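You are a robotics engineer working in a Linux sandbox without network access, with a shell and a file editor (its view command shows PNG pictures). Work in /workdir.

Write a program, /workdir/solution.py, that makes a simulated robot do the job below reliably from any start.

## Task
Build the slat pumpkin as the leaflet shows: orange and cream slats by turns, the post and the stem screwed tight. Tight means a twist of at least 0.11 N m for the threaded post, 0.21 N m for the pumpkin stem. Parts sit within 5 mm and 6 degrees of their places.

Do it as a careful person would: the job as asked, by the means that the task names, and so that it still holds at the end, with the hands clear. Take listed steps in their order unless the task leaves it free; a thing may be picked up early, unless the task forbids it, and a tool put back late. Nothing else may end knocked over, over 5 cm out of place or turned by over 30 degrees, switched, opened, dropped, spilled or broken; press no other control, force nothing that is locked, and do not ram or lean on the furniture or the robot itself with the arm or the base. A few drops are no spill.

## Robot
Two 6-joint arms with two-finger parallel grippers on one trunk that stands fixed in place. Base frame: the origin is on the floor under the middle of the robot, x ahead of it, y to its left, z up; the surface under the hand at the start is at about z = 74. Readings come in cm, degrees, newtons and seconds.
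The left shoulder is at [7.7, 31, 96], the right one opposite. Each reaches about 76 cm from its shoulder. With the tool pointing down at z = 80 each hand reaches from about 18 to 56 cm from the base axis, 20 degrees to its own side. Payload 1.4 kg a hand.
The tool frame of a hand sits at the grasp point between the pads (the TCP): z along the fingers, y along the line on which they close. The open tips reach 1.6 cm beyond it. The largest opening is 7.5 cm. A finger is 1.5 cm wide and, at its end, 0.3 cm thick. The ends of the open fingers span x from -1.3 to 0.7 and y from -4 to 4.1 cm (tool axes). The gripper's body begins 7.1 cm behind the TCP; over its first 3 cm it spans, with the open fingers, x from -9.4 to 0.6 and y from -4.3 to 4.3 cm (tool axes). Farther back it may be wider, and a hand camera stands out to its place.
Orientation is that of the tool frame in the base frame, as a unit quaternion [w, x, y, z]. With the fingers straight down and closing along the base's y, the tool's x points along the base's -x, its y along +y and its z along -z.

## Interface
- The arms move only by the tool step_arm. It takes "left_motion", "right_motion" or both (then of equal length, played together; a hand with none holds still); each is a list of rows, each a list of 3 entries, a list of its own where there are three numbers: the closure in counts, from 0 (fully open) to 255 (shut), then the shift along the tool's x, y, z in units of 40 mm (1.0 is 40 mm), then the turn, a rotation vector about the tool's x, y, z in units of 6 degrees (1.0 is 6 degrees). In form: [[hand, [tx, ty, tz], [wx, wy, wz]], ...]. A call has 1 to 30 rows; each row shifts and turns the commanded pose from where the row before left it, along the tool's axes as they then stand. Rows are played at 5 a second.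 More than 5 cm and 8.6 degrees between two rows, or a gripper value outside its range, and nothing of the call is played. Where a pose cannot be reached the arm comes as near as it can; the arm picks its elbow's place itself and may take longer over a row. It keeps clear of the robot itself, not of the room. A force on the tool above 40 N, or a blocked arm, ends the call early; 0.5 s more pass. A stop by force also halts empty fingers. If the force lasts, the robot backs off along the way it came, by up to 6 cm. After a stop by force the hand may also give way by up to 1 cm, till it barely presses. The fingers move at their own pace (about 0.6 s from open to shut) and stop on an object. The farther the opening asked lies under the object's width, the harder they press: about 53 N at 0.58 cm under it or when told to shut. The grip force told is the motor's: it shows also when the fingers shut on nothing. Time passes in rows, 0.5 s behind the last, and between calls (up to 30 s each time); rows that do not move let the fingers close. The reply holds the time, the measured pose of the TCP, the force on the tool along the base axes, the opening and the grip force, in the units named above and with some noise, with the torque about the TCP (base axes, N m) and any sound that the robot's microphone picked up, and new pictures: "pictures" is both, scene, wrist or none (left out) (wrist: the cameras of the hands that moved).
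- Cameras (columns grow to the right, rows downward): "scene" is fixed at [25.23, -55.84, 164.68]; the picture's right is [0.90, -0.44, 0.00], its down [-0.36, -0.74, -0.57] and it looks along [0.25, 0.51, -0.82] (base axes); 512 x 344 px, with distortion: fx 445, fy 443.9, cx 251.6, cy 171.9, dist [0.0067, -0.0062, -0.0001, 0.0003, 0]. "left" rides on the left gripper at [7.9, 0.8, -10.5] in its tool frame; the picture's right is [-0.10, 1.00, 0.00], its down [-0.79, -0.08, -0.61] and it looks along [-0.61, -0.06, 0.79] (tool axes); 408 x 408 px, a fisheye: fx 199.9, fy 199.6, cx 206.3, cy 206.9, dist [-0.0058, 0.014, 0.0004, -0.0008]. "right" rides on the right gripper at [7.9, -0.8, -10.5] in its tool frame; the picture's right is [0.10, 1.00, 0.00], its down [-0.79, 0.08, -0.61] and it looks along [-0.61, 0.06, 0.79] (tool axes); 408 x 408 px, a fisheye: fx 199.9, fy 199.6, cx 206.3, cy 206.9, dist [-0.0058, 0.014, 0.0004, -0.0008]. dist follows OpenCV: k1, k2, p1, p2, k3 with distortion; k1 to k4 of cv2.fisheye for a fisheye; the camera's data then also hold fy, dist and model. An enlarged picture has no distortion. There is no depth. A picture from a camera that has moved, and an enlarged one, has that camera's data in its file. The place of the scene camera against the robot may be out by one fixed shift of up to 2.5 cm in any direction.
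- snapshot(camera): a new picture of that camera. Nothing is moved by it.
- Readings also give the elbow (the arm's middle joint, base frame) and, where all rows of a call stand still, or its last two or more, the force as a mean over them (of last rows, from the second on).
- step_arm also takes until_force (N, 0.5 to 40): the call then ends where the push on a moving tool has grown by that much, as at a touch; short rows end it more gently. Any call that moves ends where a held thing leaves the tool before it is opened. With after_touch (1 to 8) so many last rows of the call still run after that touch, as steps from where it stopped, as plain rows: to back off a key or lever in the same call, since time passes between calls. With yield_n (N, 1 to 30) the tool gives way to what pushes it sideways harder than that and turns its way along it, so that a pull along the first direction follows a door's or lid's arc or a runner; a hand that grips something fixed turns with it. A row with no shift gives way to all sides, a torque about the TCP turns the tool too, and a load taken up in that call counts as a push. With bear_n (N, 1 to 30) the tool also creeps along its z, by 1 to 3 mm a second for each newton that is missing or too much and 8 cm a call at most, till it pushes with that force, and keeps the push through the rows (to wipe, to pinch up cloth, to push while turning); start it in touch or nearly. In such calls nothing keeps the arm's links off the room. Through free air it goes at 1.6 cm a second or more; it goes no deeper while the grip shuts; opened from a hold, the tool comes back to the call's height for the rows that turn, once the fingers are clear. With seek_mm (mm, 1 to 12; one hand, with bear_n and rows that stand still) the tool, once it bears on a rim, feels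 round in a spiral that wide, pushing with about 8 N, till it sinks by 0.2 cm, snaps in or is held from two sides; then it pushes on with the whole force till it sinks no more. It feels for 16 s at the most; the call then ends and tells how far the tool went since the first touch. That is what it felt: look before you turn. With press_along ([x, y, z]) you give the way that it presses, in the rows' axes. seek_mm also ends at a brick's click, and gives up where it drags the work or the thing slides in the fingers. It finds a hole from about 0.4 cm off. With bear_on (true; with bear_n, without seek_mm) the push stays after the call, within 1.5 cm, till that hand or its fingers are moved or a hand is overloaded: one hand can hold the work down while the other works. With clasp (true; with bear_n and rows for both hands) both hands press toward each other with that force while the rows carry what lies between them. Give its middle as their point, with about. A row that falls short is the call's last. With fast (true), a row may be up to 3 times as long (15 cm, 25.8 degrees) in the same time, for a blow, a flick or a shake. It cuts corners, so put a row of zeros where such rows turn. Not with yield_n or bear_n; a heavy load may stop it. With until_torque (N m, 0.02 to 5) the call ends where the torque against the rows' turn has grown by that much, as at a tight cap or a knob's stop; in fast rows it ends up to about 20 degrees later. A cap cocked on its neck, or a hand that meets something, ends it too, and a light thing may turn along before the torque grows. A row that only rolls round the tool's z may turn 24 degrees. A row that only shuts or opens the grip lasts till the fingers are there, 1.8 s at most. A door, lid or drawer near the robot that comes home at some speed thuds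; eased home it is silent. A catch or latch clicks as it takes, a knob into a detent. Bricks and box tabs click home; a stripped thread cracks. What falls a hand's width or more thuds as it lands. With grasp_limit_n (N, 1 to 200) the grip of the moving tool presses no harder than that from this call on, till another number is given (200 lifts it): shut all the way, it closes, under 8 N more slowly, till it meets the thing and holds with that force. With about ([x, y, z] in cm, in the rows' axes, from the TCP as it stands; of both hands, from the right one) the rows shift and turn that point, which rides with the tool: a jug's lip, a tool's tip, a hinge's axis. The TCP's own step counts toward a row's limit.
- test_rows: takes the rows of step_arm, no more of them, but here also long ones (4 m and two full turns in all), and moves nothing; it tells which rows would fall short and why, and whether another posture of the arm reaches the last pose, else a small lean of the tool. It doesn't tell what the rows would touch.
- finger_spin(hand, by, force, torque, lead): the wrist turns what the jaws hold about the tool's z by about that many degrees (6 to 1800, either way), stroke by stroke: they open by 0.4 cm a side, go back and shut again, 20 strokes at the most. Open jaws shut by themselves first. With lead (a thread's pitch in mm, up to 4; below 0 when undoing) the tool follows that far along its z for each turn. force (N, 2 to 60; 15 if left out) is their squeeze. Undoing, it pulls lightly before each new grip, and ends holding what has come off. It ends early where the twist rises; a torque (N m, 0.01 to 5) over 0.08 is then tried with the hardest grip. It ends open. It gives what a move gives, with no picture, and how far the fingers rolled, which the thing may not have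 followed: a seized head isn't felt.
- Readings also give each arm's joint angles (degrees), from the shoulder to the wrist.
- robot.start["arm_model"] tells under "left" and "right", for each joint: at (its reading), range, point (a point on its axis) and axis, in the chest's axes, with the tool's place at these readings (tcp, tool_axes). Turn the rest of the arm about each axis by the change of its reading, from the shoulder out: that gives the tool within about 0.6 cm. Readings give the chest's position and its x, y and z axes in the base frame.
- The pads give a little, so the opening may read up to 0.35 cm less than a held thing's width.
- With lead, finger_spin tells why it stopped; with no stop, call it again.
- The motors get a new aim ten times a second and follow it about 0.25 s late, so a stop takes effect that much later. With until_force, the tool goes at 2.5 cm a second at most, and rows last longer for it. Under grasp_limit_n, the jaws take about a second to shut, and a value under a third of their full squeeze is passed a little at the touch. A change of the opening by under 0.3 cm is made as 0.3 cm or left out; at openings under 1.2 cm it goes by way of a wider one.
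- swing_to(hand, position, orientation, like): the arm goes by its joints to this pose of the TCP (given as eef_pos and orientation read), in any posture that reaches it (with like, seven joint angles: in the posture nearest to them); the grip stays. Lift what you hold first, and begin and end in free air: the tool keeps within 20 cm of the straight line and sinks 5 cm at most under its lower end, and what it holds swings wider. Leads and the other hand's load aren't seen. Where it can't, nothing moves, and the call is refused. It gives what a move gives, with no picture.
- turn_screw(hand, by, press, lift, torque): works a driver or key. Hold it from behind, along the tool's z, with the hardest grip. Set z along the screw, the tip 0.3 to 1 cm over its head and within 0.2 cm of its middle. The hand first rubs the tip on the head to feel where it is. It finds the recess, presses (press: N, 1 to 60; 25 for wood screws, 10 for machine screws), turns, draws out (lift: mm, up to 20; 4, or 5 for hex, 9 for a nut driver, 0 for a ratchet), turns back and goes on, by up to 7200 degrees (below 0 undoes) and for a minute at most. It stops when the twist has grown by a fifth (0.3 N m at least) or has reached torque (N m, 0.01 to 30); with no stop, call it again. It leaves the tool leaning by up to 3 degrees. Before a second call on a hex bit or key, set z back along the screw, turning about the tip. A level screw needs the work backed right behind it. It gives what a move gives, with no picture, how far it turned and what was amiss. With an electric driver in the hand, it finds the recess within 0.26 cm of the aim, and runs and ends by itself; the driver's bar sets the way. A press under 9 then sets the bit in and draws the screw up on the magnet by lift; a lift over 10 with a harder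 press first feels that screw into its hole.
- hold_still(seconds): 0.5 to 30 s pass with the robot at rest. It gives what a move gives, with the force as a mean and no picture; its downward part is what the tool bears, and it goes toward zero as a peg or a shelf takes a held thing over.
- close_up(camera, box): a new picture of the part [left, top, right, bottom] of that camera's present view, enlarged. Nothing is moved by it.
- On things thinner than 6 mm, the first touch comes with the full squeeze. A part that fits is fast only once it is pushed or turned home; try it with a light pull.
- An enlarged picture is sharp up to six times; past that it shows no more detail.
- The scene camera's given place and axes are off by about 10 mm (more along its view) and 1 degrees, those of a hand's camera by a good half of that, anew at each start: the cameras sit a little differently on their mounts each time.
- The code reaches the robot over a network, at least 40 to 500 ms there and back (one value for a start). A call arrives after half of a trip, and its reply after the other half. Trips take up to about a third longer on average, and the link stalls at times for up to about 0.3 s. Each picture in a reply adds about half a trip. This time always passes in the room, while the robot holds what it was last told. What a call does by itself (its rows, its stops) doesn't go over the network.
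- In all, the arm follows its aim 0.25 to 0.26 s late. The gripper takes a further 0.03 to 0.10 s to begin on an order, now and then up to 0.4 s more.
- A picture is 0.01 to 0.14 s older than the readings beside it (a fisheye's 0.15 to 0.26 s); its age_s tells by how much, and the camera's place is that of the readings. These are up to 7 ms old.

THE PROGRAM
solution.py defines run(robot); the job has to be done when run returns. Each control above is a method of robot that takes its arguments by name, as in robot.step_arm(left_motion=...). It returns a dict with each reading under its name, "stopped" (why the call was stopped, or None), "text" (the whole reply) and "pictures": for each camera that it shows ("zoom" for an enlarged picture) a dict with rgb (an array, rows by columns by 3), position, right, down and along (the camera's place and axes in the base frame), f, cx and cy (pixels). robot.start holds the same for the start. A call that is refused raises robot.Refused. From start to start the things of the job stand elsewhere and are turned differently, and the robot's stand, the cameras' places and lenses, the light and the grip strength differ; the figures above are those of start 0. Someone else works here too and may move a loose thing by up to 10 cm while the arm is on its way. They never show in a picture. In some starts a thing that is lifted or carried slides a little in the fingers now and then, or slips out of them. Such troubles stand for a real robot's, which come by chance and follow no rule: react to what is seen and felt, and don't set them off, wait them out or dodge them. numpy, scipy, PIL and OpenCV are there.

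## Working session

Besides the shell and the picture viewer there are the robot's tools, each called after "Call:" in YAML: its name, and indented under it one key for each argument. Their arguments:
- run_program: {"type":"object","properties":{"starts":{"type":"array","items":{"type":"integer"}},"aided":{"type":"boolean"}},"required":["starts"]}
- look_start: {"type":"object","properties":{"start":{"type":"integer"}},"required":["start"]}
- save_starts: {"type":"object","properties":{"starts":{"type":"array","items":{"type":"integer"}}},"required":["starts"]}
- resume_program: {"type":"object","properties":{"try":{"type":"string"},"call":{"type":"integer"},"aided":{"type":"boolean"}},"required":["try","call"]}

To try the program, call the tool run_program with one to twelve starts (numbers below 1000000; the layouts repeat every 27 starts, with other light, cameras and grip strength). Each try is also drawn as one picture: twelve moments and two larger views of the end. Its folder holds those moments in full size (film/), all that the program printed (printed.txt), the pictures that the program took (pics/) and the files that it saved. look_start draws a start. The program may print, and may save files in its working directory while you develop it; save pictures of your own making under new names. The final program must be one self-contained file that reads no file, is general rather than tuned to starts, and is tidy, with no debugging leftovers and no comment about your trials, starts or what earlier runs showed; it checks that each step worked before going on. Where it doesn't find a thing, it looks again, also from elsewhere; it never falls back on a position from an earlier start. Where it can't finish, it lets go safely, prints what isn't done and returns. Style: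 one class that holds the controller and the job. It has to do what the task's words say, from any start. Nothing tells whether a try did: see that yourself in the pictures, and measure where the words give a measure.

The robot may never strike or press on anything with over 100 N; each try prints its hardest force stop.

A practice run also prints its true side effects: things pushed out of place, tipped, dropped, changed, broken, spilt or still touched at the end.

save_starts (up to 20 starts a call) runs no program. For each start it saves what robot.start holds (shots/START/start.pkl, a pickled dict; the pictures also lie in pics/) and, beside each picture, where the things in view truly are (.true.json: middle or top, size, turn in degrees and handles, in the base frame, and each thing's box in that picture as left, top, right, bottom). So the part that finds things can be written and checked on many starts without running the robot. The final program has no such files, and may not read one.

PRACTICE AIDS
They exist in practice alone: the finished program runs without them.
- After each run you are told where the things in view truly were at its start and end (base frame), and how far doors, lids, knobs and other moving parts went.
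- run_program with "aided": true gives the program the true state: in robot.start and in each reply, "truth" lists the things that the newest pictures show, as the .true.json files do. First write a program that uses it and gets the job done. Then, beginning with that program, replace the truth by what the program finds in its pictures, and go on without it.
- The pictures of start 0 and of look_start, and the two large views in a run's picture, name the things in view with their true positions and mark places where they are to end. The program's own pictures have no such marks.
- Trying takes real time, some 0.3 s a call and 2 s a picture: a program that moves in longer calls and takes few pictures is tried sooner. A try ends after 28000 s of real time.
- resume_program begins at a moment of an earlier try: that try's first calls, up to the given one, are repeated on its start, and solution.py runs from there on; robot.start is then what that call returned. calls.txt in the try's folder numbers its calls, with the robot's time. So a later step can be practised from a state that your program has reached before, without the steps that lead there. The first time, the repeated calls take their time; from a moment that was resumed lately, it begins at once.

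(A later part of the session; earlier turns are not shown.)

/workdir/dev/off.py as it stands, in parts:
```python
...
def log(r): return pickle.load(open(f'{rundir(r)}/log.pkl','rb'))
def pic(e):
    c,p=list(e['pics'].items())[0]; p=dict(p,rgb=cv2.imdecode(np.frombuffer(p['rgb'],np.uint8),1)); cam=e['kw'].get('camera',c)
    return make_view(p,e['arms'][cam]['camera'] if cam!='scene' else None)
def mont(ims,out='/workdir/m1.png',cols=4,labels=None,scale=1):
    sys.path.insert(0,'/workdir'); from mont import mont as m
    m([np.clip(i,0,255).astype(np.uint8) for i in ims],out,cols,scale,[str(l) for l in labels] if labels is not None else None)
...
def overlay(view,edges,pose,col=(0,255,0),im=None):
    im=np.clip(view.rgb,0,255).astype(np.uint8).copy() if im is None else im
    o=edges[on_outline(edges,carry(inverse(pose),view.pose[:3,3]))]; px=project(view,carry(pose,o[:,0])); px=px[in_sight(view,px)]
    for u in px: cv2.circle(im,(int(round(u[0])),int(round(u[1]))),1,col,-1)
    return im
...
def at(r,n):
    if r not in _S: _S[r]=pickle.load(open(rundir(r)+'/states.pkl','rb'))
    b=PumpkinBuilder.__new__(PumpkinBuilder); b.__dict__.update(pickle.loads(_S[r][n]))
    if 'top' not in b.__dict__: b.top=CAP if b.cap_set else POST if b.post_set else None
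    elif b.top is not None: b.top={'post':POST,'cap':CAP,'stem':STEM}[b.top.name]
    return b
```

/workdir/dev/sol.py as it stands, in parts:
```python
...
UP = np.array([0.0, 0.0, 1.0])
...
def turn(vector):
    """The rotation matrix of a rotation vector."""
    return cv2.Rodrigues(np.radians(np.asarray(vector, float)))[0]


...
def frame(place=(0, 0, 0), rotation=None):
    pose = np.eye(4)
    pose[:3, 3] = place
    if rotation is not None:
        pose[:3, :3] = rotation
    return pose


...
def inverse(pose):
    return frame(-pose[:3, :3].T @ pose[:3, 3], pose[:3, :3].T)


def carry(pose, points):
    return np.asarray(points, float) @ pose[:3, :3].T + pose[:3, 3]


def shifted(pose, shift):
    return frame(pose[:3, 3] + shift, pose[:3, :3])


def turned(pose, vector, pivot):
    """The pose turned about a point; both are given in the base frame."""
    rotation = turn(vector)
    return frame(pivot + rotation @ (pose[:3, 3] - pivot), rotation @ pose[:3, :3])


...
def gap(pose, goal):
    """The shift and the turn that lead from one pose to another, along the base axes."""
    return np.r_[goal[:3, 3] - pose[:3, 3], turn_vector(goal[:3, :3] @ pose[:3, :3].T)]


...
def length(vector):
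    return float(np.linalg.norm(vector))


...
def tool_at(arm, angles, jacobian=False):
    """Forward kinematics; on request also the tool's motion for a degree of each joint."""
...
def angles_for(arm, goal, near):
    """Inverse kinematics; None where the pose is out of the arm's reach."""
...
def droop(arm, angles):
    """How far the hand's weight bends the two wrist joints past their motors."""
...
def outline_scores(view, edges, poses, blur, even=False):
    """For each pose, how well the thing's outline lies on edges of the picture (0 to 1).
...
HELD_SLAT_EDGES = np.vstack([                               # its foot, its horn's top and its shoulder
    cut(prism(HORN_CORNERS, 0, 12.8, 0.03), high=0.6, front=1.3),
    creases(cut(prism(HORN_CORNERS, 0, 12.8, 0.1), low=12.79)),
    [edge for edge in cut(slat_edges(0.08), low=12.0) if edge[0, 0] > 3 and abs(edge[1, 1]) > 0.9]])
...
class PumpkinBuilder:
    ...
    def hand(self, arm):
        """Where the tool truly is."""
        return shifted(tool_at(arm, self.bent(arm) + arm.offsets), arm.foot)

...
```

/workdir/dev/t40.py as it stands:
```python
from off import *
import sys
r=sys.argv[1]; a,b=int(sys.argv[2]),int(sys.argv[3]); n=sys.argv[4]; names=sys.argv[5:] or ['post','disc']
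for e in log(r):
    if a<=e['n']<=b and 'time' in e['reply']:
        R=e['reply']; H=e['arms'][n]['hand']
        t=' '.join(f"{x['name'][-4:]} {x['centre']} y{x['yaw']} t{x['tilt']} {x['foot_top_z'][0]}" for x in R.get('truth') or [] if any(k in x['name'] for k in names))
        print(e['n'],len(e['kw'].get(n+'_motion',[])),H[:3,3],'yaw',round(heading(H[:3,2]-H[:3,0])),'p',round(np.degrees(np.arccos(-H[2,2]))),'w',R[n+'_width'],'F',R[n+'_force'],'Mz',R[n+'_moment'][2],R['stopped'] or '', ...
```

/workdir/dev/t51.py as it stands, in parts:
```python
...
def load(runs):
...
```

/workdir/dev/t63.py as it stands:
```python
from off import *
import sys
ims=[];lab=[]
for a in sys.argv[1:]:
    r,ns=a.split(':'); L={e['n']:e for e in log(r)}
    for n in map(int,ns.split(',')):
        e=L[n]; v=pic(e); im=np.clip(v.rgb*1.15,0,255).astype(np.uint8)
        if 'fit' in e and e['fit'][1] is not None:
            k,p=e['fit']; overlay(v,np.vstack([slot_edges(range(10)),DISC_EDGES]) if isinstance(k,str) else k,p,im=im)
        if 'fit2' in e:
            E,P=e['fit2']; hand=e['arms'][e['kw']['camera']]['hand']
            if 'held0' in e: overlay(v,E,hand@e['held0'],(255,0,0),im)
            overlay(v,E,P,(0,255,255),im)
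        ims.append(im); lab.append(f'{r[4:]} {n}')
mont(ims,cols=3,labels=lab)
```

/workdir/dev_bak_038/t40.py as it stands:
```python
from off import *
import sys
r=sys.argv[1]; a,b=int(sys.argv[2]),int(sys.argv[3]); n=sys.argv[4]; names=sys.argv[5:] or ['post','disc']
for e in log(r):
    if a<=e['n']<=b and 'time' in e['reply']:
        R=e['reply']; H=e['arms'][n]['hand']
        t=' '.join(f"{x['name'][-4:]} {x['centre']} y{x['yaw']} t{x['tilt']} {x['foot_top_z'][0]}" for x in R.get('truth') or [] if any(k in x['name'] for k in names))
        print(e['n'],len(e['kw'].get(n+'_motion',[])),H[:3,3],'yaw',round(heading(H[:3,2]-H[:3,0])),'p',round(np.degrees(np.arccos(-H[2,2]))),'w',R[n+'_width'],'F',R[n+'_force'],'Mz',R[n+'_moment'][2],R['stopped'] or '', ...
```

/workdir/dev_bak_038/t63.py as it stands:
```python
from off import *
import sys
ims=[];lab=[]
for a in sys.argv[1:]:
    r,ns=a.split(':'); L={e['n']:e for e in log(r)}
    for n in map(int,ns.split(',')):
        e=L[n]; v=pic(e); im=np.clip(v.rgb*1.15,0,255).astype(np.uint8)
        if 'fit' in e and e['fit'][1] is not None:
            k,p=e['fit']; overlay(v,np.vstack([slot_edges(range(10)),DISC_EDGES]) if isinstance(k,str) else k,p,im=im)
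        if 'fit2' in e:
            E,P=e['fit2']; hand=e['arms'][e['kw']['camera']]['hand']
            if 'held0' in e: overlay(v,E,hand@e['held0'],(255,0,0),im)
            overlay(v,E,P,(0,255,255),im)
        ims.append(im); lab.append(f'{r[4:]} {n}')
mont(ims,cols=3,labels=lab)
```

View /workdir/m1.png

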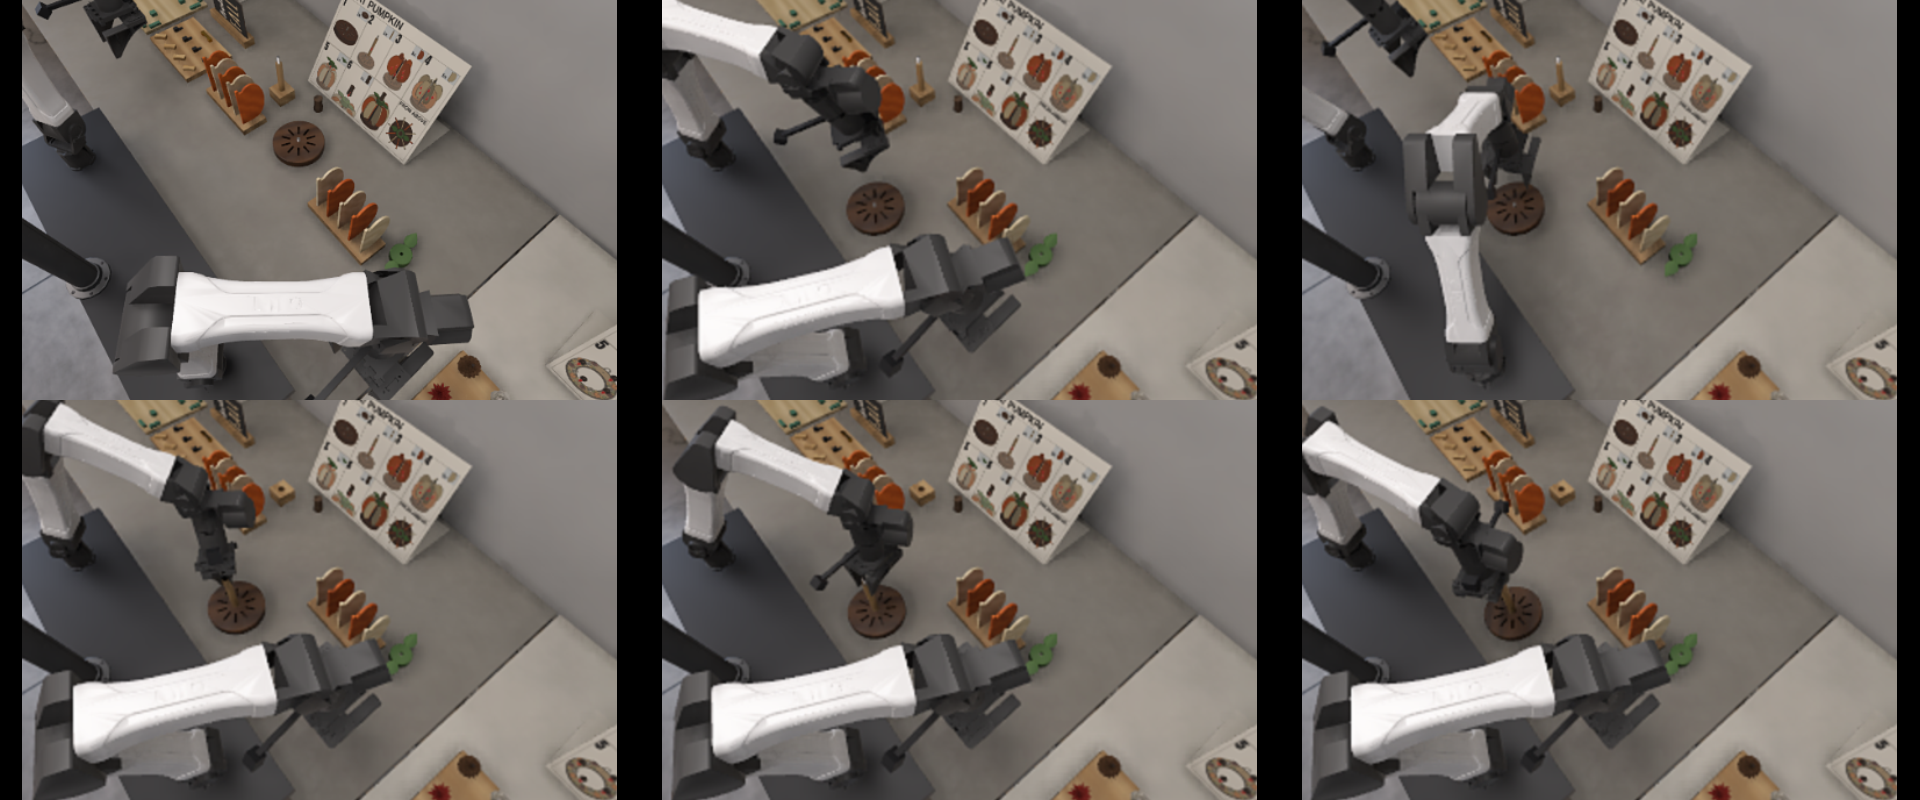

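```bash
cd /workdir/dev && python3 t40.py 038_start49 73 82 left post stem | cut -c1-220; python3 - <<'E'
from off import *
print([e['n'] for e in log('038_start45') if e['pics'] and 615<e['n']<692])
E
python3 t63.py 038_start45:621,623,624,655,657,689
```

```text
74 3 [61.91 20.39 93.31] yaw -10 p 35 w 4.51 F [8.0, -1.9, 2.4] Mz -0.02  post [62.5, 20.0, 82.2] y-90.0 t0 74.6 stem [56.8, 12.2, 76.4] y-54.0 t0 74.0
75 5 [61.9  20.29 91.05] yaw -10 p 35 w 4.51 F [3.3, -0.5, 1.8] Mz -0.03  post [62.5, 20.0, 82.2] y-90.0 t0 74.6 stem [56.8, 12.2, 76.4] y-54.0 t0 74.0
76 8 [61.33 20.56 87.05] yaw -10 p 34 w 4.51 F [-0.4, 0.1, 1.2] Mz -0.02  post [62.5, 20.0, 82.2] y-90.0 t0 74.6 stem [56.8, 12.2, 76.4] y-54.0 t0 74.0
77 1 [61.33 20.56 87.05] yaw -10 p 34 w 1.78 F [-2.6, 1.0, 1.9] Mz -0.02  post [62.5, 20.0, 82.3] y-90.0 t0 74.6 stem [56.8, 12.2, 76.4] y-54.0 t0 74.0
78 2 [61.33 20.56 87.05] yaw -10 p 34 w 1.78 F [-4.1, 0.8, 1.8] Mz 0.01  post [62.5, 20.0, 82.3] y-90.0 t0 74.6 stem [56.8, 12.2, 76.4] y-54.0 t0 74.0
79 5 [61.4  20.45 89.36] yaw -10 p 33 w 1.78 F [-6.0, 0.0, -2.6] Mz -0.01  post [62.5, 20.0, 84.5] y-90.0 t1 76.9 stem [56.8, 12.2, 76.4] y-54.0 t0 74.0
80 24 [41.95 10.06 93.07] yaw -9 p 32 w 1.78 F [6.4, -3.4, 0.5] Mz -0.07  post [42.9, 9.7, 88.1] y-89.0 t2 80.4 stem [52.7, 11.2, 75.5] y-78.0 t91 73.5
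81 6 [ 41.91  10.06 104.63] yaw -9 p 31 w 1.78 F [-6.1, 2.8, -6.0] Mz 0.02  post [42.9, 9.6, 99.6] y-90.0 t2 91.9 stem [52.7, 11.2, 75.5] y-78.0 t91 73.5
82 6 [ 28.07   2.6  104.78] yaw 4 p 33 w 1.78 F [1.0, 0.2, -1.3] Mz -0.08  post [29.0, 2.5, 99.6] y-76.0 t1 91.9 stem [52.7, 11.2, 75.5] y-78.0 t91 73.5
[620, 621, 623, 624, 654, 655, 657, 658, 689, 690]
```

View /workdir/m1.png

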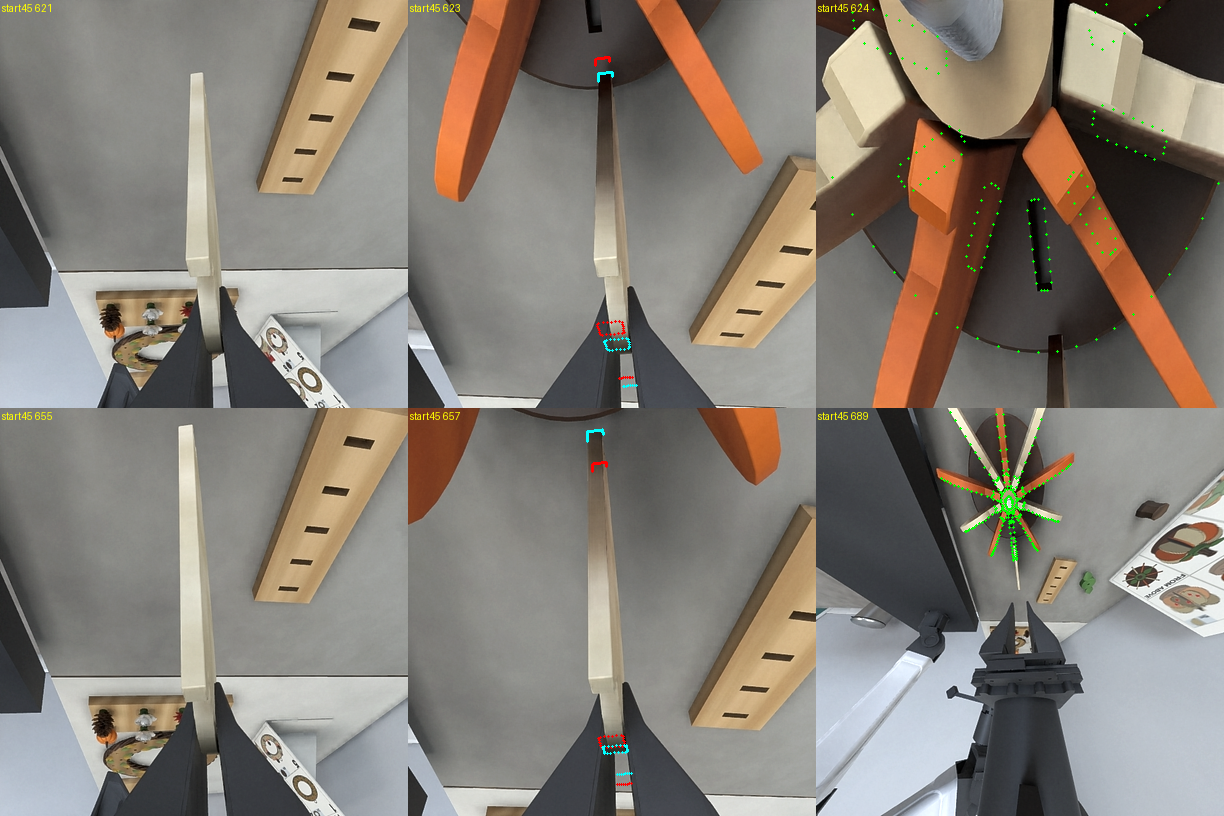

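```bash
cd /workdir/dev && grep -l "track_held" t*.py; python3 - <<'E'
from off import *
r='038_start49'; L={e['n']:e for e in log(r)}
b=at(r,79); arm=b.left; P=tool_at(arm,arm.aim)
b2=at(r,80); held=b2.left.held
print('hand79',b.hand(arm)[:3,3],'foot',(b.hand(arm)@held)[:3,3])
q=arm.aim.copy()
for k,row in enumerate(L[80]['kw']['left_motion']):
    P=P@frame(np.array(row[1])*4,turn(np.array(row[2])*6)); q=angles_for(arm,P,q)
    H=shifted(tool_at(arm,q+droop(arm,q)+arm.offsets),arm.foot); F=H@held
    if k%2==0: print(k,H[:3,3],'foot',F[:3,3],'lean',np.degrees(F[:2,2]),q)
print(b2.left.motors,b2.left.aim,(b2.hand(b2.left)@held)[:3,3])
print(L[80]['reply']['text'][:300])
E
```

```text
t56.py
t58.py
t69.py
hand79 [61.4  20.45 89.36] foot [61.45 20.4  77.08]
0 [61.31 20.41 90.34] foot [61.22 20.55 78.06] lean [ 1.23 -0.82] [10.47 55.29 43.98 51.63 91.29 -1.71]
2 [61.3  20.41 93.28] foot [61.21 20.55 81.  ] lean [ 1.23 -0.82] [10.47 57.98 32.11 60.82 91.29 -1.71]
4 [60.72 17.46 94.3 ] foot [60.96 17.43 82.02] lean [-0.27  0.01] [13.66 55.28 35.51 58.57 93.06  1.86]
6 [59.78 14.66 93.29] foot [59.69 14.71 81.01] lean [ 1.23 -0.39] [16.86 56.92 34.1  60.07 94.83  4.54]
8 [59.01 11.82 93.29] foot [58.93 11.88 81.01] lean [ 1.19 -0.43] [20.06 58.14 31.74 61.43 96.58  7.23]
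10 [57.76 11.59 94.28] foot [58.   11.54 82.  ] lean [-0.31  0.12] [20.76 49.78 45.71 54.28 96.97  7.82]
12 [56.33 11.44 94.26] foot [56.57 11.38 81.98] lean [-0.31  0.13] [21.49 44.94 54.39 50.5  97.37  8.44]
14 [54.9  11.28 94.24] foot [55.14 11.22 81.96] lean [-0.31  0.14] [22.26 40.89 61.42 47.6  97.79  9.09]
16 [52.05 10.97 94.21] foot [52.29 10.9  81.93] lean [-0.32  0.17] [23.93 34.01 72.83 43.25 98.69 10.51]
18 [49.2  10.65 94.18] foot [49.45 10.58 81.9 ] lean [-0.33  0.2 ] [25.78 28.05 82.15 40.11 99.69 12.09]
20 [46.36 10.34 94.15] foot [46.61 10.26 81.87] lean [-0.33  0.23] [ 27.85  22.64  90.12  37.83 100.8   13.86]
22 [43.53 10.02 94.12] foot [43.77  9.93 81.84] lean [-0.34  0.27] [ 30.16  17.6   97.1   36.24 102.03  15.86]
[ 31.    16.61  99.95  36.55 101.5   17.  ] [ 31.43  15.2  100.27  35.69 102.69  16.96] [41.71  9.99 80.79]
time: 136.4
left_eef_pos: [42.4, 10.53, 92.44]
left_orientation: [0.251, 0.095, 0.963, -0.005]
left_force: [6.4, -3.4, 0.5]
left_moment: [-0.01, 0.11, -0.07]
left_width: 1.78
left_finger_force: 50.1
left_joint angles: [31.0, 16.6, 0.0, 100.0, 36.6, 101.5, 17.0]
left_elbow: [14.21, 25.11, 121.3]
righ
```

```bash
cd /workdir/dev && cat t69.py; grep -h "held True tab\|held False tab" ../runs/03[578]*/out.txt | python3 -c "
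import sys,re
import numpy as np
for l in sys.stdin:
    v=[float(x) for x in re.findall(r'-?\d+\.?\d*',l.split('tab')[1])]
    if max(abs(v[0]),abs(v[2]))>0.35 or (len(v)>8 and (abs(v[4])>0.3 or abs(v[6]+0.2)>0.4 or abs(v[7]-v[8])>3)): print(l.strip())
"
```

```text
# joint tracking offline: high disc picture + low picture
from off import *
for r in sys.argv[1:]:
    L=log(r); o=[]
    for i,e in enumerate(L):
        if 'fit2' in e and len(e['fit2'][0])==len(HELD_SLAT_EDGES):
            v=pic(e); hand=e['arms'][e['kw']['camera']]['hand']; h0=e['held0']; v0=pic(L[i-2]); v0.pose=v.pose
            res=[]
            for V in ([v],[v0,v]):
                h=track_held(V,hand,HELD_SLAT_EDGES,h0,spread=[0.15, 0.15, 0.2, 0.6, 1, 0.2]); D=inverse(h0)@h
                res.append(np.r_[(carry(D,TAB_CORNER)-TAB_CORNER)[[0,2]],turn_vector(D)[1]])
            if np.abs(np.array(res)[:,:2]).max()>0.2: print(r,e['n'],*res)
[281 482] held True tab [ 0.41 -0.   -0.31] -2.4 T [ 0.24  0.28 -0.36] 7 5
[318 534] held True tab [ 0.06 -0.01  0.  ] -0.6 T [ 0.35 -0.13 -0.17] 8 7
[356 588] held True tab [ 0.45 -0.04 -0.21] -2.7 T [ 0.36 -0.14 -0.29] 6 5
[445 712] held True tab [-0.08 -0.05  0.05] -0.2 T [ 0.35  0.19 -0.15] 8 7
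[486 767] held True tab [ 0.42 -0.   -0.48] -0.2 T [ 0.1   0.   -0.09] 6 8
[521 818] held True tab [ 0.68 -0.04 -0.55] -3.9 T [-0.09 -0.03 -0.37] 5 4
[558 874] held True tab [ 1.8  -0.11 -0.72] -8.2 T [-0.57  0.07 -0.2 ] 3 0
[295 515] held True tab [ 0.08 -0.02 -0.07] -0.5 T [ 0.41  0.05 -0.31] 8 7
[329 566] held True tab [ 0.1  -0.01 -0.06] -0.7 T [ 0.33 -0.21 -0.09] 8 7
[508 970] held True tab [0.8  0.1  0.05] -5.3 T [-0.25  0.02 -0.09] 8 2
[403 732] held True tab [ 0.02 -0.    0.03] -0.8 T [ 0.38  0.17 -0.29] 9 7
[489 870] held True tab [-1.56 -0.08 -0.6 ] 7.8 T [0.57 0.34 0.74] 8 15
[508 900] held True tab [1.6  0.1  0.43] -6.9 T [-0.3   0.44  0.32] 1 1
[543 954] held True tab [ 0.03 -0.   -0.02] -0.7 T [ 0.31  0.13 -0.25] 8 7
[294 500] held True tab [ 0.07 -0.08 -0.07] -0.4 T [ 0.4  -0.05 -0.19] 8 7
[600 938] held True tab [ 0.08 -0.08 -0.07] -0.3 T [ 0.44  0.04 -0.27] 8 7
[350 582] held True tab [ 0.05 -0.02 -0.04] -0.5 T [ 0.34 -0.12 -0.11] 8 7
[389 637] held True tab [ 0.03 -0.02  0.11] -0.8 T [ 0.31 -0.24 -0.14] 8 7
[473 758] held True tab [0.11 0.03 0.14] -1.0 T [ 0.36  0.13 -0.09] 7 6
[509 807] held True tab [ 0.03 -0.01  0.18] -1.0 T [ 0.36 -0.23 -0.14] 8 7
[282 527] held True tab [ 0.11 -0.01 -0.04] -0.4 T [ 0.31  0.   -0.35] 9 8
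[309 529] held True tab [ 0.08 -0.01 -0.02] -0.4 T [ 0.33  0.17 -0.19] 8 7
[344 578] held True tab [ 0.06 -0.02 -0.05] -0.5 T [ 0.33 -0.2  -0.07] 8 7
[465 750] held True tab [0.03 0.02 0.05] -0.3 T [ 0.35 -0.01 -0.09] 8 7
[617 971] held True tab [ 0.11 -0.01 -0.04] -0.4 T [ 0.34  0.31 -0.22] 8 7
[266 464] held True tab [ 0.85 -0.02 -0.57] -4.4 T [ 0.26 -0.2  -0.55] 5 4
[480 771] held True tab [ 0.56  0.03 -0.57] -1.1 T [-0.32  0.11 -0.01] 5 7
[556 881] held True tab [ 0.51  0.01 -0.3 ] -2.8 T [-0.06  0.34 -0.37] 7 5
[593 939] held True tab [ 0.67 -0.   -0.69] -3.2 T [ 0.26 -0.15 -0.45] 6 5
[521 839] held True tab [ 0.27  0.03 -0.44] 0.4 T [-0.11  0.12 -0.17] 6 8
[598 955] held True tab [ 0.62  0.02 -0.48] -3.4 T [ 0.11 -0.13 -0.27] 6 5
[330 590] held True tab [ 0.41 -0.03 -1.16] -2.3 T [ 0.23 -0.19 -0.23] 6 5
[367 647] held True tab [ 0.69  0.   -0.54] -3.1 T [ 0.28 -0.16 -0.36] 5 4
[549 921] held True tab [ 0.43  0.   -0.2 ] -2.2 T [ 0.01 -0.18 -0.3 ] 6 5
[623 1041] held True tab [0.47 0.05 0.16] 0.3 T [ 0.05  0.06 -1.45] 1 8
[657 1093] held True tab [-1.37 -0.02 -0.28] 7.1 T [ 0.03  0.08 -0.91] 8 15
[256 443] held True tab [ 0.3  -0.02 -0.4 ] -1.8 T [ 0.14 -0.42 -0.46] 7 5
[333 554] held True tab [ 1.25 -0.02 -0.91] -6.6 T [ 0.05 -0.23 -0.11] 2 2
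[368 604] held True tab [0.05 0.01 0.03] -0.8 T [ 0.33  0.08 -0.28] 8 6
[494 781] held True tab [ 0.13  0.   -0.  ] -0.9 T [ 0.34  0.11 -0.32] 8 7
[605 945] held True tab [ 0.62 -0.04 -0.79] -3.0 T [ 0.04 -0.05 -0.32] 6 5
[332 540] held True tab [ 0.57 -0.01 -0.4 ] -2.8 T [ 0.24 -0.07 -0.24] 6 5
[373 598] held True tab [ 0.39 -0.02 -0.29] -2.5 T [ 0.28  0.02 -0.34] 6 5
[461 718] held True tab [ 1.43  0.12 -0.65] -5.5 T [-0.32  0.16  0.04] 4 2
[502 777] held True tab [ 0.52 -0.   -0.48] -3.0 T [ 0.27  0.13 -0.36] 6 5
[582 896] held True tab [ 0.51  0.01 -0.26] -2.3 T [-0.11 -0.24 -0.43] 7 5
[354 577] held True tab [ 0.72 -0.01 -0.59] -4.1 T [ 0.18 -0.05 -0.07] 5 4
[635 978] held True tab [ 0.42 -0.02 -0.44] -2.1 T [ 0.17  0.09 -0.27] 7 5
[292 535] held True tab [ 0.16 -0.06 -0.21] -0.3 T [ 0.37 -0.17 -0.46] 8 7
[372 657] held True tab [ 0.3  -0.01 -0.12] -2.6 T [ 0.35 -0.21 -0.17] 8 5
[293 525] held True tab [ 0.02 -0.01 -0.03] -0.5 T [ 0.31  0.17 -0.26] 9 8
[366 634] held True tab [ 0.1  -0.01 -0.  ] -0.6 T [ 0.34 -0.35 -0.24] 8 7
[387 662] held True tab [-0.02 -0.01 -0.01] 0.1 T [ 0.42 -0.36 -0.19] 8 7
[496 820] held True tab [ 0.03  0.03 -0.06] -0.2 T [ 0.35  0.08 -0.02] 7 7
[538 881] held True tab [ 0.42 -0.02 -0.31] -2.2 T [ 0.33 -0.33 -0.15] 6 5
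[679 1093] held True tab [ 0.31 -0.02 -0.28] -2.1 T [ 0.36  0.14 -0.36] 6 5
[242 430] held True tab [-0.07 -0.03 -0.1 ] -0.6 T [-0.45 -0.33 -0.44] 8 7
[318 539] held True tab [ 0.05 -0.02 -0.09] -0.5 T [ 0.32  0.36 -0.03] 8 7
[468 755] held True tab [ 0.37  0.03 -0.12] -1.7 T [-0.16 -0.39  0.03] 8 6
[614 965] held True tab [ 0.05 -0.03 -0.09] -0.8 T [-0.36 -0.27 -0.43] 9 7
[291 634] held True tab [0.12 0.   0.05] -0.7 T [ 0.33  0.12 -0.32] 8 7
[326 699] held True tab [ 0.1  -0.01  0.08] -0.8 T [ 0.34 -0.1  -0.13] 8 6
[620 1252] held True tab [0.1  0.01 0.02] -0.8 T [ 0.31  0.18 -0.37] 9 7
```

```bash
cd /workdir/dev && cat > t79.py <<'E'
from off import *
import os
data=[]
for d in sorted(glob.glob('/workdir/runs/03[5-9]_start*')+glob.glob('/workdir/runs/04*_start*')):
    r=os.path.basename(d)
    if not os.path.exists(d+'/log.pkl'): continue
    L=log(r)
    for i,e in enumerate(L):
        if 'fit2' in e and len(e['fit2'][0])==len(HELD_SLAT_EDGES) and L[i-2]['pics']:
            ts=[t for t in e['reply'].get('truth') or L[i-1]['reply'].get('truth') or [] if 'slat' in t['name']]
            P=e['fit2'][1]; C=np.array([5.22,0,5.75])
            t=min(ts,key=lambda t:length(np.array(t['centre'])-carry(P,C))) if ts else None
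            data.append(dict(r=r,n=e['n'],e={k:e[k] for k in('pics','kw','arms')},e0={k:L[i-2][k] for k in('pics','kw','arms')},h0=e['held0'],P=P,t=t))
pickle.dump(data,open('held.pkl','wb')); print(len(data))
E
python3 t79.py; cat > t80.py <<'E'
from off import *
data=pickle.load(open('held.pkl','rb'))
d=[d for d in data if (d['r'],d['n'])==(sys.argv[1],int(sys.argv[2]))][0]
v=pic(d['e']); v0=pic(d['e0']); v0.pose=v.pose; hand=d['e']['arms'][d['e']['kw']['camera']]['hand']; held=d['h0']; views=[v0,v]; edges=HELD_SLAT_EDGES
def scores(poses, blur): return np.mean([outline_scores(view, edges, poses, blur, even=True) for view in views], 0)
tcp, across = hand[:3, 3], hand[:3, 1]
ahead = np.cross(across, UP) / length(across[:2]); upward = np.cross(ahead, across)
slides = np.array(np.meshgrid(np.arange(-1.2, 1.21, 0.15), np.arange(-2.6, 0.71, 0.1), np.arange(-14.0, 15))).reshape(3, -1).T
leaning = {lean: turned(hand @ held, lean * across, tcp) for lean in set(slides[:, 2])}
poses = np.array([shifted(leaning[lean], x * ahead + z * upward) for x, z, lean in slides])
s=scores(poses,0.1); C=np.array([5.22,0,5.75])
for i in np.argsort(-s)[:14]: print(slides[i],s[i].round(2),carry(inverse(poses[i]),d['t']['centre'])-C,d['t']['tilt'],np.degrees(np.arccos(poses[i][2,2])).round(1))
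i=s.argmax(); mont([overlay(w,edges,poses[i]) for w in views])
E
python3 t80.py 038_start45 623
```

```text
228
[ 1.2 -1.8  1. ] 0.62 [-0.81  0.13  0.3 ] 1 8.8
[ 1.2 -1.7  1. ] 0.6 [-0.8   0.13  0.2 ] 1 8.8
[ 1.2 -1.9  1. ] 0.6 [-0.83  0.13  0.4 ] 1 8.8
[ 1.05 -1.7   0.  ] 0.59 [-0.72  0.13  0.25] 1 7.8
[ 1.05 -1.8   0.  ] 0.57 [-0.74  0.13  0.34] 1 7.8
[ 1.05 -1.6   0.  ] 0.57 [-0.71  0.13  0.15] 1 7.8
[ 1.2 -1.3  2. ] 0.57 [-0.65  0.13 -0.22] 1 9.8
[-0.6 -0.7 -9. ] 0.56 [ 0.25  0.13 -0.54] 1 1.2
[ 1.2 -1.6  1. ] 0.56 [-0.78  0.13  0.1 ] 1 8.8
[-0.45 -0.7  -8.  ] 0.56 [ 0.19  0.13 -0.54] 1 0.4
[ 1.2 -1.4  2. ] 0.55 [-0.67  0.13 -0.12] 1 9.8
[ 0.9 -1.6 -1. ] 0.55 [-0.64  0.13  0.19] 1 6.8
[ 1.2 -1.2  2. ] 0.55 [-0.64  0.13 -0.31] 1 9.8
[-0.3 -0.9 -8. ] 0.55 [ 0.04  0.13 -0.34] 1 0.4
```

View /workdir/m1.png

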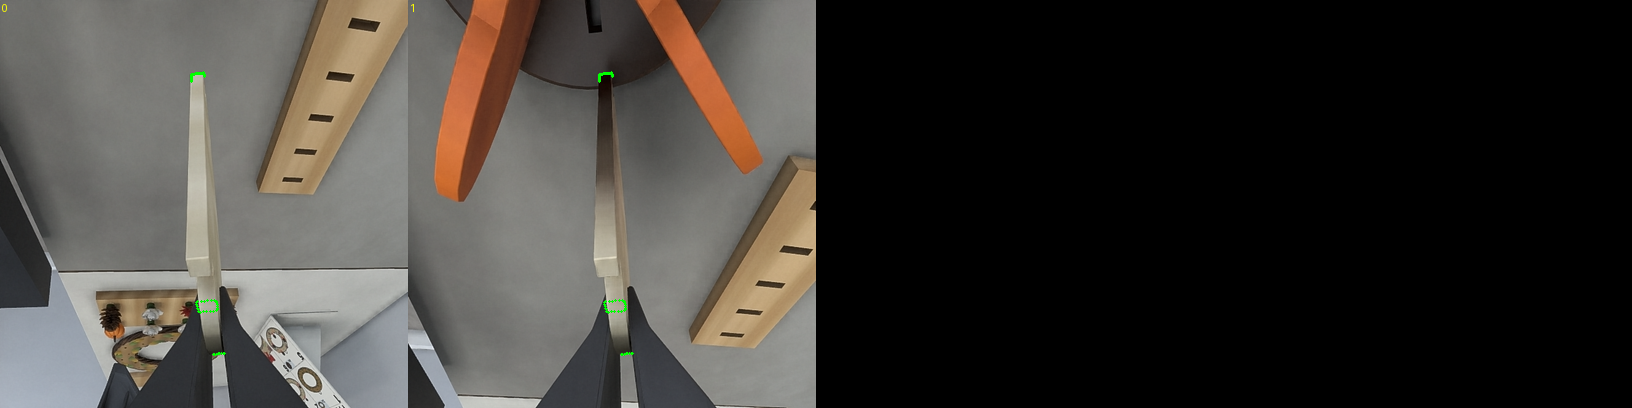

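```bash
cd /workdir/dev && cat > t80.py <<'E'
from off import *
data=pickle.load(open('held.pkl','rb'))
d=[d for d in data if (d['r'],d['n'])==(sys.argv[1],int(sys.argv[2]))][0]
v=pic(d['e']); v0=pic(d['e0']); v0.pose=v.pose; hand=d['e']['arms'][d['e']['kw']['camera']]['hand']; held=d['h0']; views=[v0,v]; edges=HELD_SLAT_EDGES
def scores(poses, blur): return np.mean([outline_scores(view, edges, poses, blur, even=True) for view in views], 0)
tcp, across = hand[:3, 3], hand[:3, 1]
ahead = np.cross(across, UP) / length(across[:2]); upward = np.cross(ahead, across)
slides = np.array(np.meshgrid(np.arange(-1.5, 1.21, 0.15), np.arange(-2.6, 0.71, 0.1), np.arange(-16.0, 8),[-0.12,0,0.12])).reshape(4, -1).T
leaning = {lean: turned(hand @ held, lean * across, tcp) for lean in set(slides[:, 2])}
poses = np.array([shifted(leaning[lean], x * ahead + z * upward+y*across) for x, z, lean,y in slides])
s=scores(poses,0.1); C=np.array([5.22,0,5.75])
for i in np.argsort(-s)[:10]: print(slides[i],s[i].round(2),carry(inverse(poses[i]),d['t']['centre'])-C,d['t']['tilt'],np.degrees(np.arccos(poses[i][2,2])).round(1))
i=s.argmax(); mont([overlay(w,edges,poses[i]) for w in views],cols=2,scale=2)
E
python3 t80.py 038_start45 623
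```

```text
[ 1.2 -1.8  1.   0. ] 0.62 [-0.81  0.13  0.3 ] 1 8.8
[ 1.2 -1.7  1.   0. ] 0.61 [-0.8   0.13  0.2 ] 1 8.8
[ 1.2 -1.9  1.   0. ] 0.6 [-0.83  0.13  0.4 ] 1 8.8
[ 1.05 -1.7   0.    0.  ] 0.59 [-0.72  0.13  0.25] 1 7.8
[ 0.15 -2.1  -7.   -0.12] 0.58 [-0.34  0.25  0.84] 1 0.9
[ 0.45 -2.   -5.   -0.12] 0.58 [-0.51  0.25  0.7 ] 1 2.8
[ 1.05 -1.8   0.    0.  ] 0.57 [-0.74  0.13  0.34] 1 7.8
[ 0.6  -2.2  -4.   -0.12] 0.57 [-0.61  0.25  0.87] 1 3.8
[ 1.05 -1.6   0.    0.  ] 0.57 [-0.71  0.13  0.15] 1 7.8
[ 1.2 -1.3  2.   0. ] 0.57 [-0.65  0.13 -0.22] 1 9.8
```

View /workdir/m1.png

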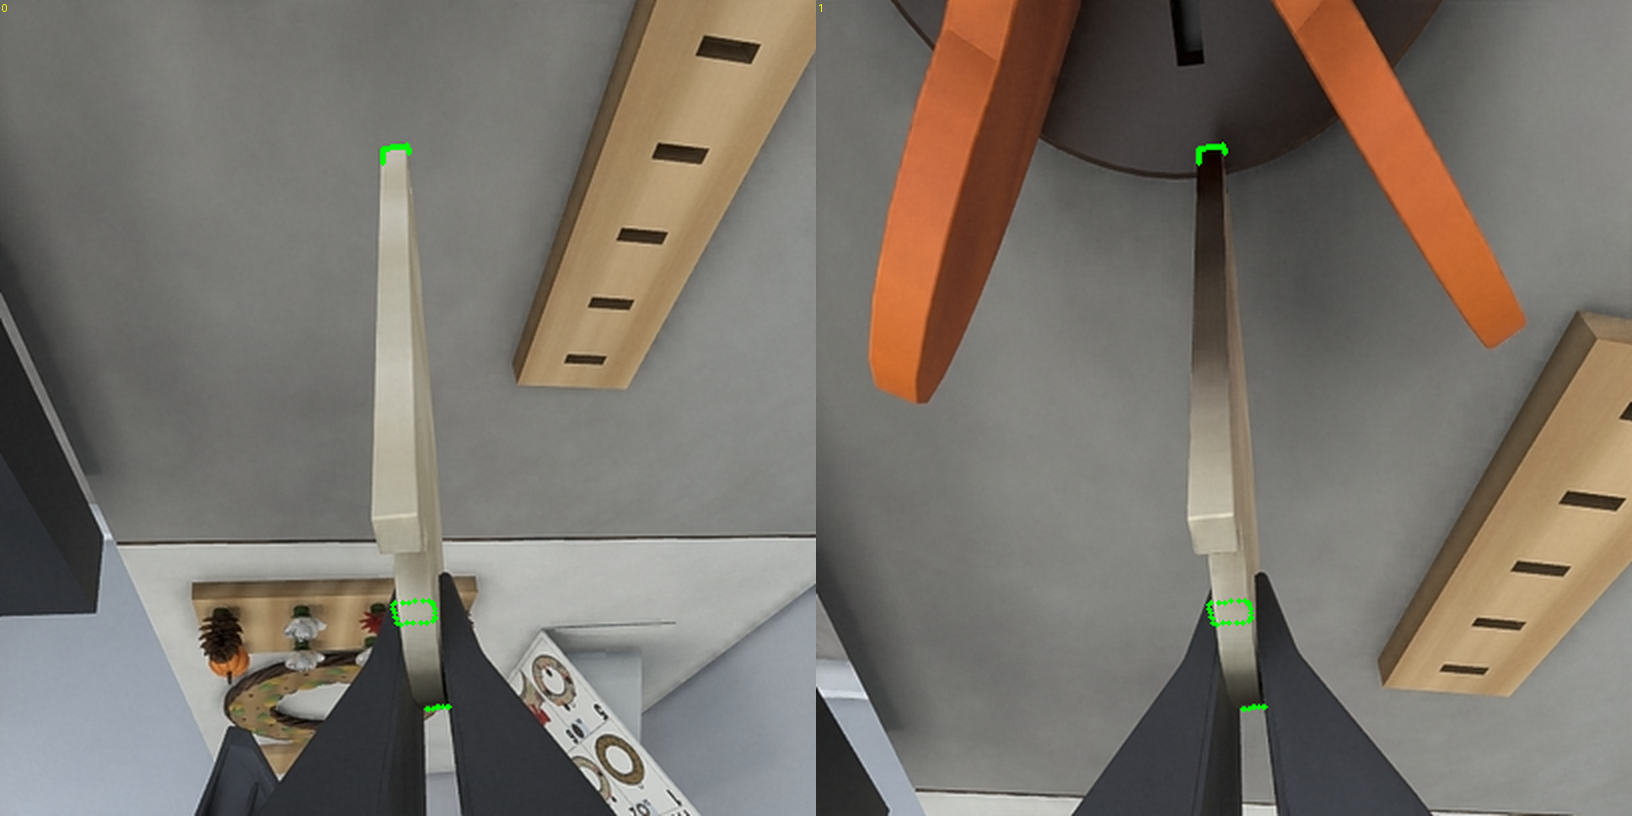

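```bash
cd /workdir/dev && cat > t81.py <<'E'
from off import *
data=pickle.load(open('held.pkl','rb'))
for d in data:
    hand=d['e']['arms'][d['e']['kw']['camera']]['hand']; P0=hand@d['h0']; P=d['P']
    tcp, across = hand[:3, 3], hand[:3, 1]
    ahead = np.cross(across, UP) / length(across[:2]); upward = np.cross(ahead, across)
    s=carry(P@inverse(P0),tcp)-tcp; lean=gap(P0,P)[3:]@across
    if abs(s@upward)>0.25 or abs(lean)>1.9 or abs(s@ahead)>0.2: print(d['r'],d['n'],'ahead %.2f up %.2f side %.2f lean %.1f'%(s@ahead,s@upward,s@across,lean),'T',carry(inverse(P),d['t']['centre'])-[5.22,0,5.75],d['t']['tilt'],np.degrees(np.arccos(P[2,2])).round(1))
E
python3 t81.py
```

```text
035_start16 281 ahead -0.10 up -0.27 side 0.02 lean -2.4 T [ 0.24  0.28 -0.36] 7 5.4
035_start16 356 ahead -0.12 up -0.16 side -0.00 lean -2.7 T [ 0.36 -0.14 -0.29] 6 4.9
035_start16 486 ahead 0.32 up -0.53 side -0.06 lean -0.2 T [ 0.1   0.   -0.09] 6 7.8
035_start16 521 ahead -0.16 up -0.50 side 0.02 lean -3.9 T [-0.09 -0.03 -0.37] 5 4.1
035_start16 558 ahead 0.05 up -0.72 side -0.05 lean -8.2 T [-0.57  0.07 -0.2 ] 3 0.4
035_start3 357 ahead -0.23 up 0.11 side -0.02 lean -0.9 T [ 0.1  -0.   -0.35] 8 6.2
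035_start3 407 ahead -0.26 up 0.15 side -0.01 lean -0.9 T [ 0.05  0.07 -0.42] 9 6.8
035_start3 508 ahead -0.24 up 0.12 side -0.01 lean -5.3 T [-0.25  0.02 -0.09] 8 2.3
035_start3 548 ahead -0.27 up 0.23 side -0.02 lean -0.9 T [ 0.03  0.05 -0.33] 8 6.6
035_start3 585 ahead -0.41 up 0.29 side -0.01 lean -0.7 T [ 0.05  0.15 -0.33] 9 7.3
035_start4 496 ahead -0.23 up -0.05 side -0.01 lean -0.6 T [ 0.01  0.08 -0.13] 9 7.5
035_start7 489 ahead -0.12 up -0.82 side 0.04 lean 7.8 T [0.57 0.34 0.74] 8 15.4
035_start7 508 ahead 0.17 up 0.42 side 0.04 lean -6.9 T [-0.3   0.44  0.32] 1 0.7
035_start9 523 ahead -0.02 up -0.25 side 0.00 lean -0.0 T [-0.2   0.19 -0.34] 9 7.5
037_start42 266 ahead -0.12 up -0.52 side 0.00 lean -4.4 T [ 0.26 -0.2  -0.55] 5 3.5
037_start42 480 ahead 0.27 up -0.59 side -0.02 lean -1.1 T [-0.32  0.11 -0.01] 5 6.9
037_start42 556 ahead -0.10 up -0.25 side 0.02 lean -2.8 T [-0.06  0.34 -0.37] 7 5.3
037_start42 593 ahead -0.06 up -0.67 side -0.01 lean -3.2 T [ 0.26 -0.15 -0.45] 6 4.9
037_start42 629 ahead 0.09 up -0.36 side 0.02 lean -0.0 T [ 0.17 -0.31 -0.38] 9 7.9
037_start47 338 ahead -0.25 up 0.26 side 0.05 lean -1.2 T [ 0.2  -0.17 -0.29] 8 6.6
037_start47 521 ahead 0.29 up -0.49 side -0.06 lean 0.4 T [-0.11  0.12 -0.17] 6 7.6
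037_start47 598 ahead -0.13 up -0.42 side 0.01 lean -3.4 T [ 0.11 -0.13 -0.27] 6 4.7
038_start37 623 ahead -0.15 up -0.18 side 0.03 lean -2.0 T [ 0.26  0.07 -0.27] 6 5.4
038_start45 330 ahead -0.21 up -1.11 side 0.01 lean -2.3 T [ 0.23 -0.19 -0.23] 6 5.2
038_start45 367 ahead -0.01 up -0.50 side 0.03 lean -3.1 T [ 0.28 -0.16 -0.36] 5 4.4
038_start45 549 ahead -0.03 up -0.17 side 0.02 lean -2.2 T [ 0.01 -0.18 -0.3 ] 6 5.3
038_start45 623 ahead 0.55 up 0.08 side 0.09 lean 0.3 T [ 0.05  0.06 -1.45] 1 8.2
038_start45 657 ahead -0.02 up -0.41 side 0.03 lean 7.1 T [ 0.03  0.08 -0.91] 8 14.5
038_start48 256 ahead -0.09 up -0.36 side 0.02 lean -1.8 T [ 0.14 -0.42 -0.46] 7 5.4
038_start48 333 ahead -0.20 up -0.86 side 0.03 lean -6.6 T [ 0.05 -0.23 -0.11] 2 1.6
038_start48 605 ahead -0.07 up -0.75 side 0.02 lean -3.0 T [ 0.04 -0.05 -0.32] 6 4.9
038_start49 332 ahead -0.05 up -0.37 side -0.02 lean -2.8 T [ 0.24 -0.07 -0.24] 6 4.8
038_start49 373 ahead -0.15 up -0.24 side -0.02 lean -2.5 T [ 0.28  0.02 -0.34] 6 5.0
038_start49 461 ahead 0.23 up -0.67 side 0.06 lean -5.5 T [-0.32  0.16  0.04] 4 2.1
038_start49 502 ahead -0.13 up -0.44 side -0.11 lean -3.0 T [ 0.27  0.13 -0.36] 6 4.8
038_start49 582 ahead 0.02 up -0.23 side -0.02 lean -2.3 T [-0.11 -0.24 -0.43] 7 5.4
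038_start51 354 ahead -0.15 up -0.52 side 0.02 lean -4.1 T [ 0.18 -0.05 -0.07] 5 3.7
038_start51 635 ahead -0.06 up -0.41 side 0.04 lean -2.1 T [ 0.17  0.09 -0.27] 7 5.3
038_start52 329 ahead -0.07 up -0.29 side 0.06 lean -0.3 T [ 0.2  -0.04 -0.31] 8 7.2
038_start52 372 ahead -0.23 up -0.06 side 0.07 lean -2.6 T [ 0.35 -0.21 -0.17] 8 4.8
038_start52 672 ahead 0.11 up -0.29 side 0.03 lean -0.3 T [ 0.26 -0.06 -0.35] 9 7.8
038_start59 538 ahead -0.06 up -0.28 side 0.00 lean -2.2 T [ 0.33 -0.33 -0.15] 6 4.9
038_start59 679 ahead -0.14 up -0.24 side 0.00 lean -2.1 T [ 0.36  0.14 -0.36] 6 4.9
038_start62 356 ahead -0.31 up 0.00 side 0.01 lean -0.9 T [-0.13 -0.36 -0.34] 8 6.7
038_start62 504 ahead -0.21 up 0.01 side 0.02 lean -0.7 T [-0.18 -0.32 -0.28] 8 6.9
038_start62 572 ahead -0.25 up -0.02 side 0.02 lean -0.6 T [-0.22  0.24 -0.36] 8 6.7
```

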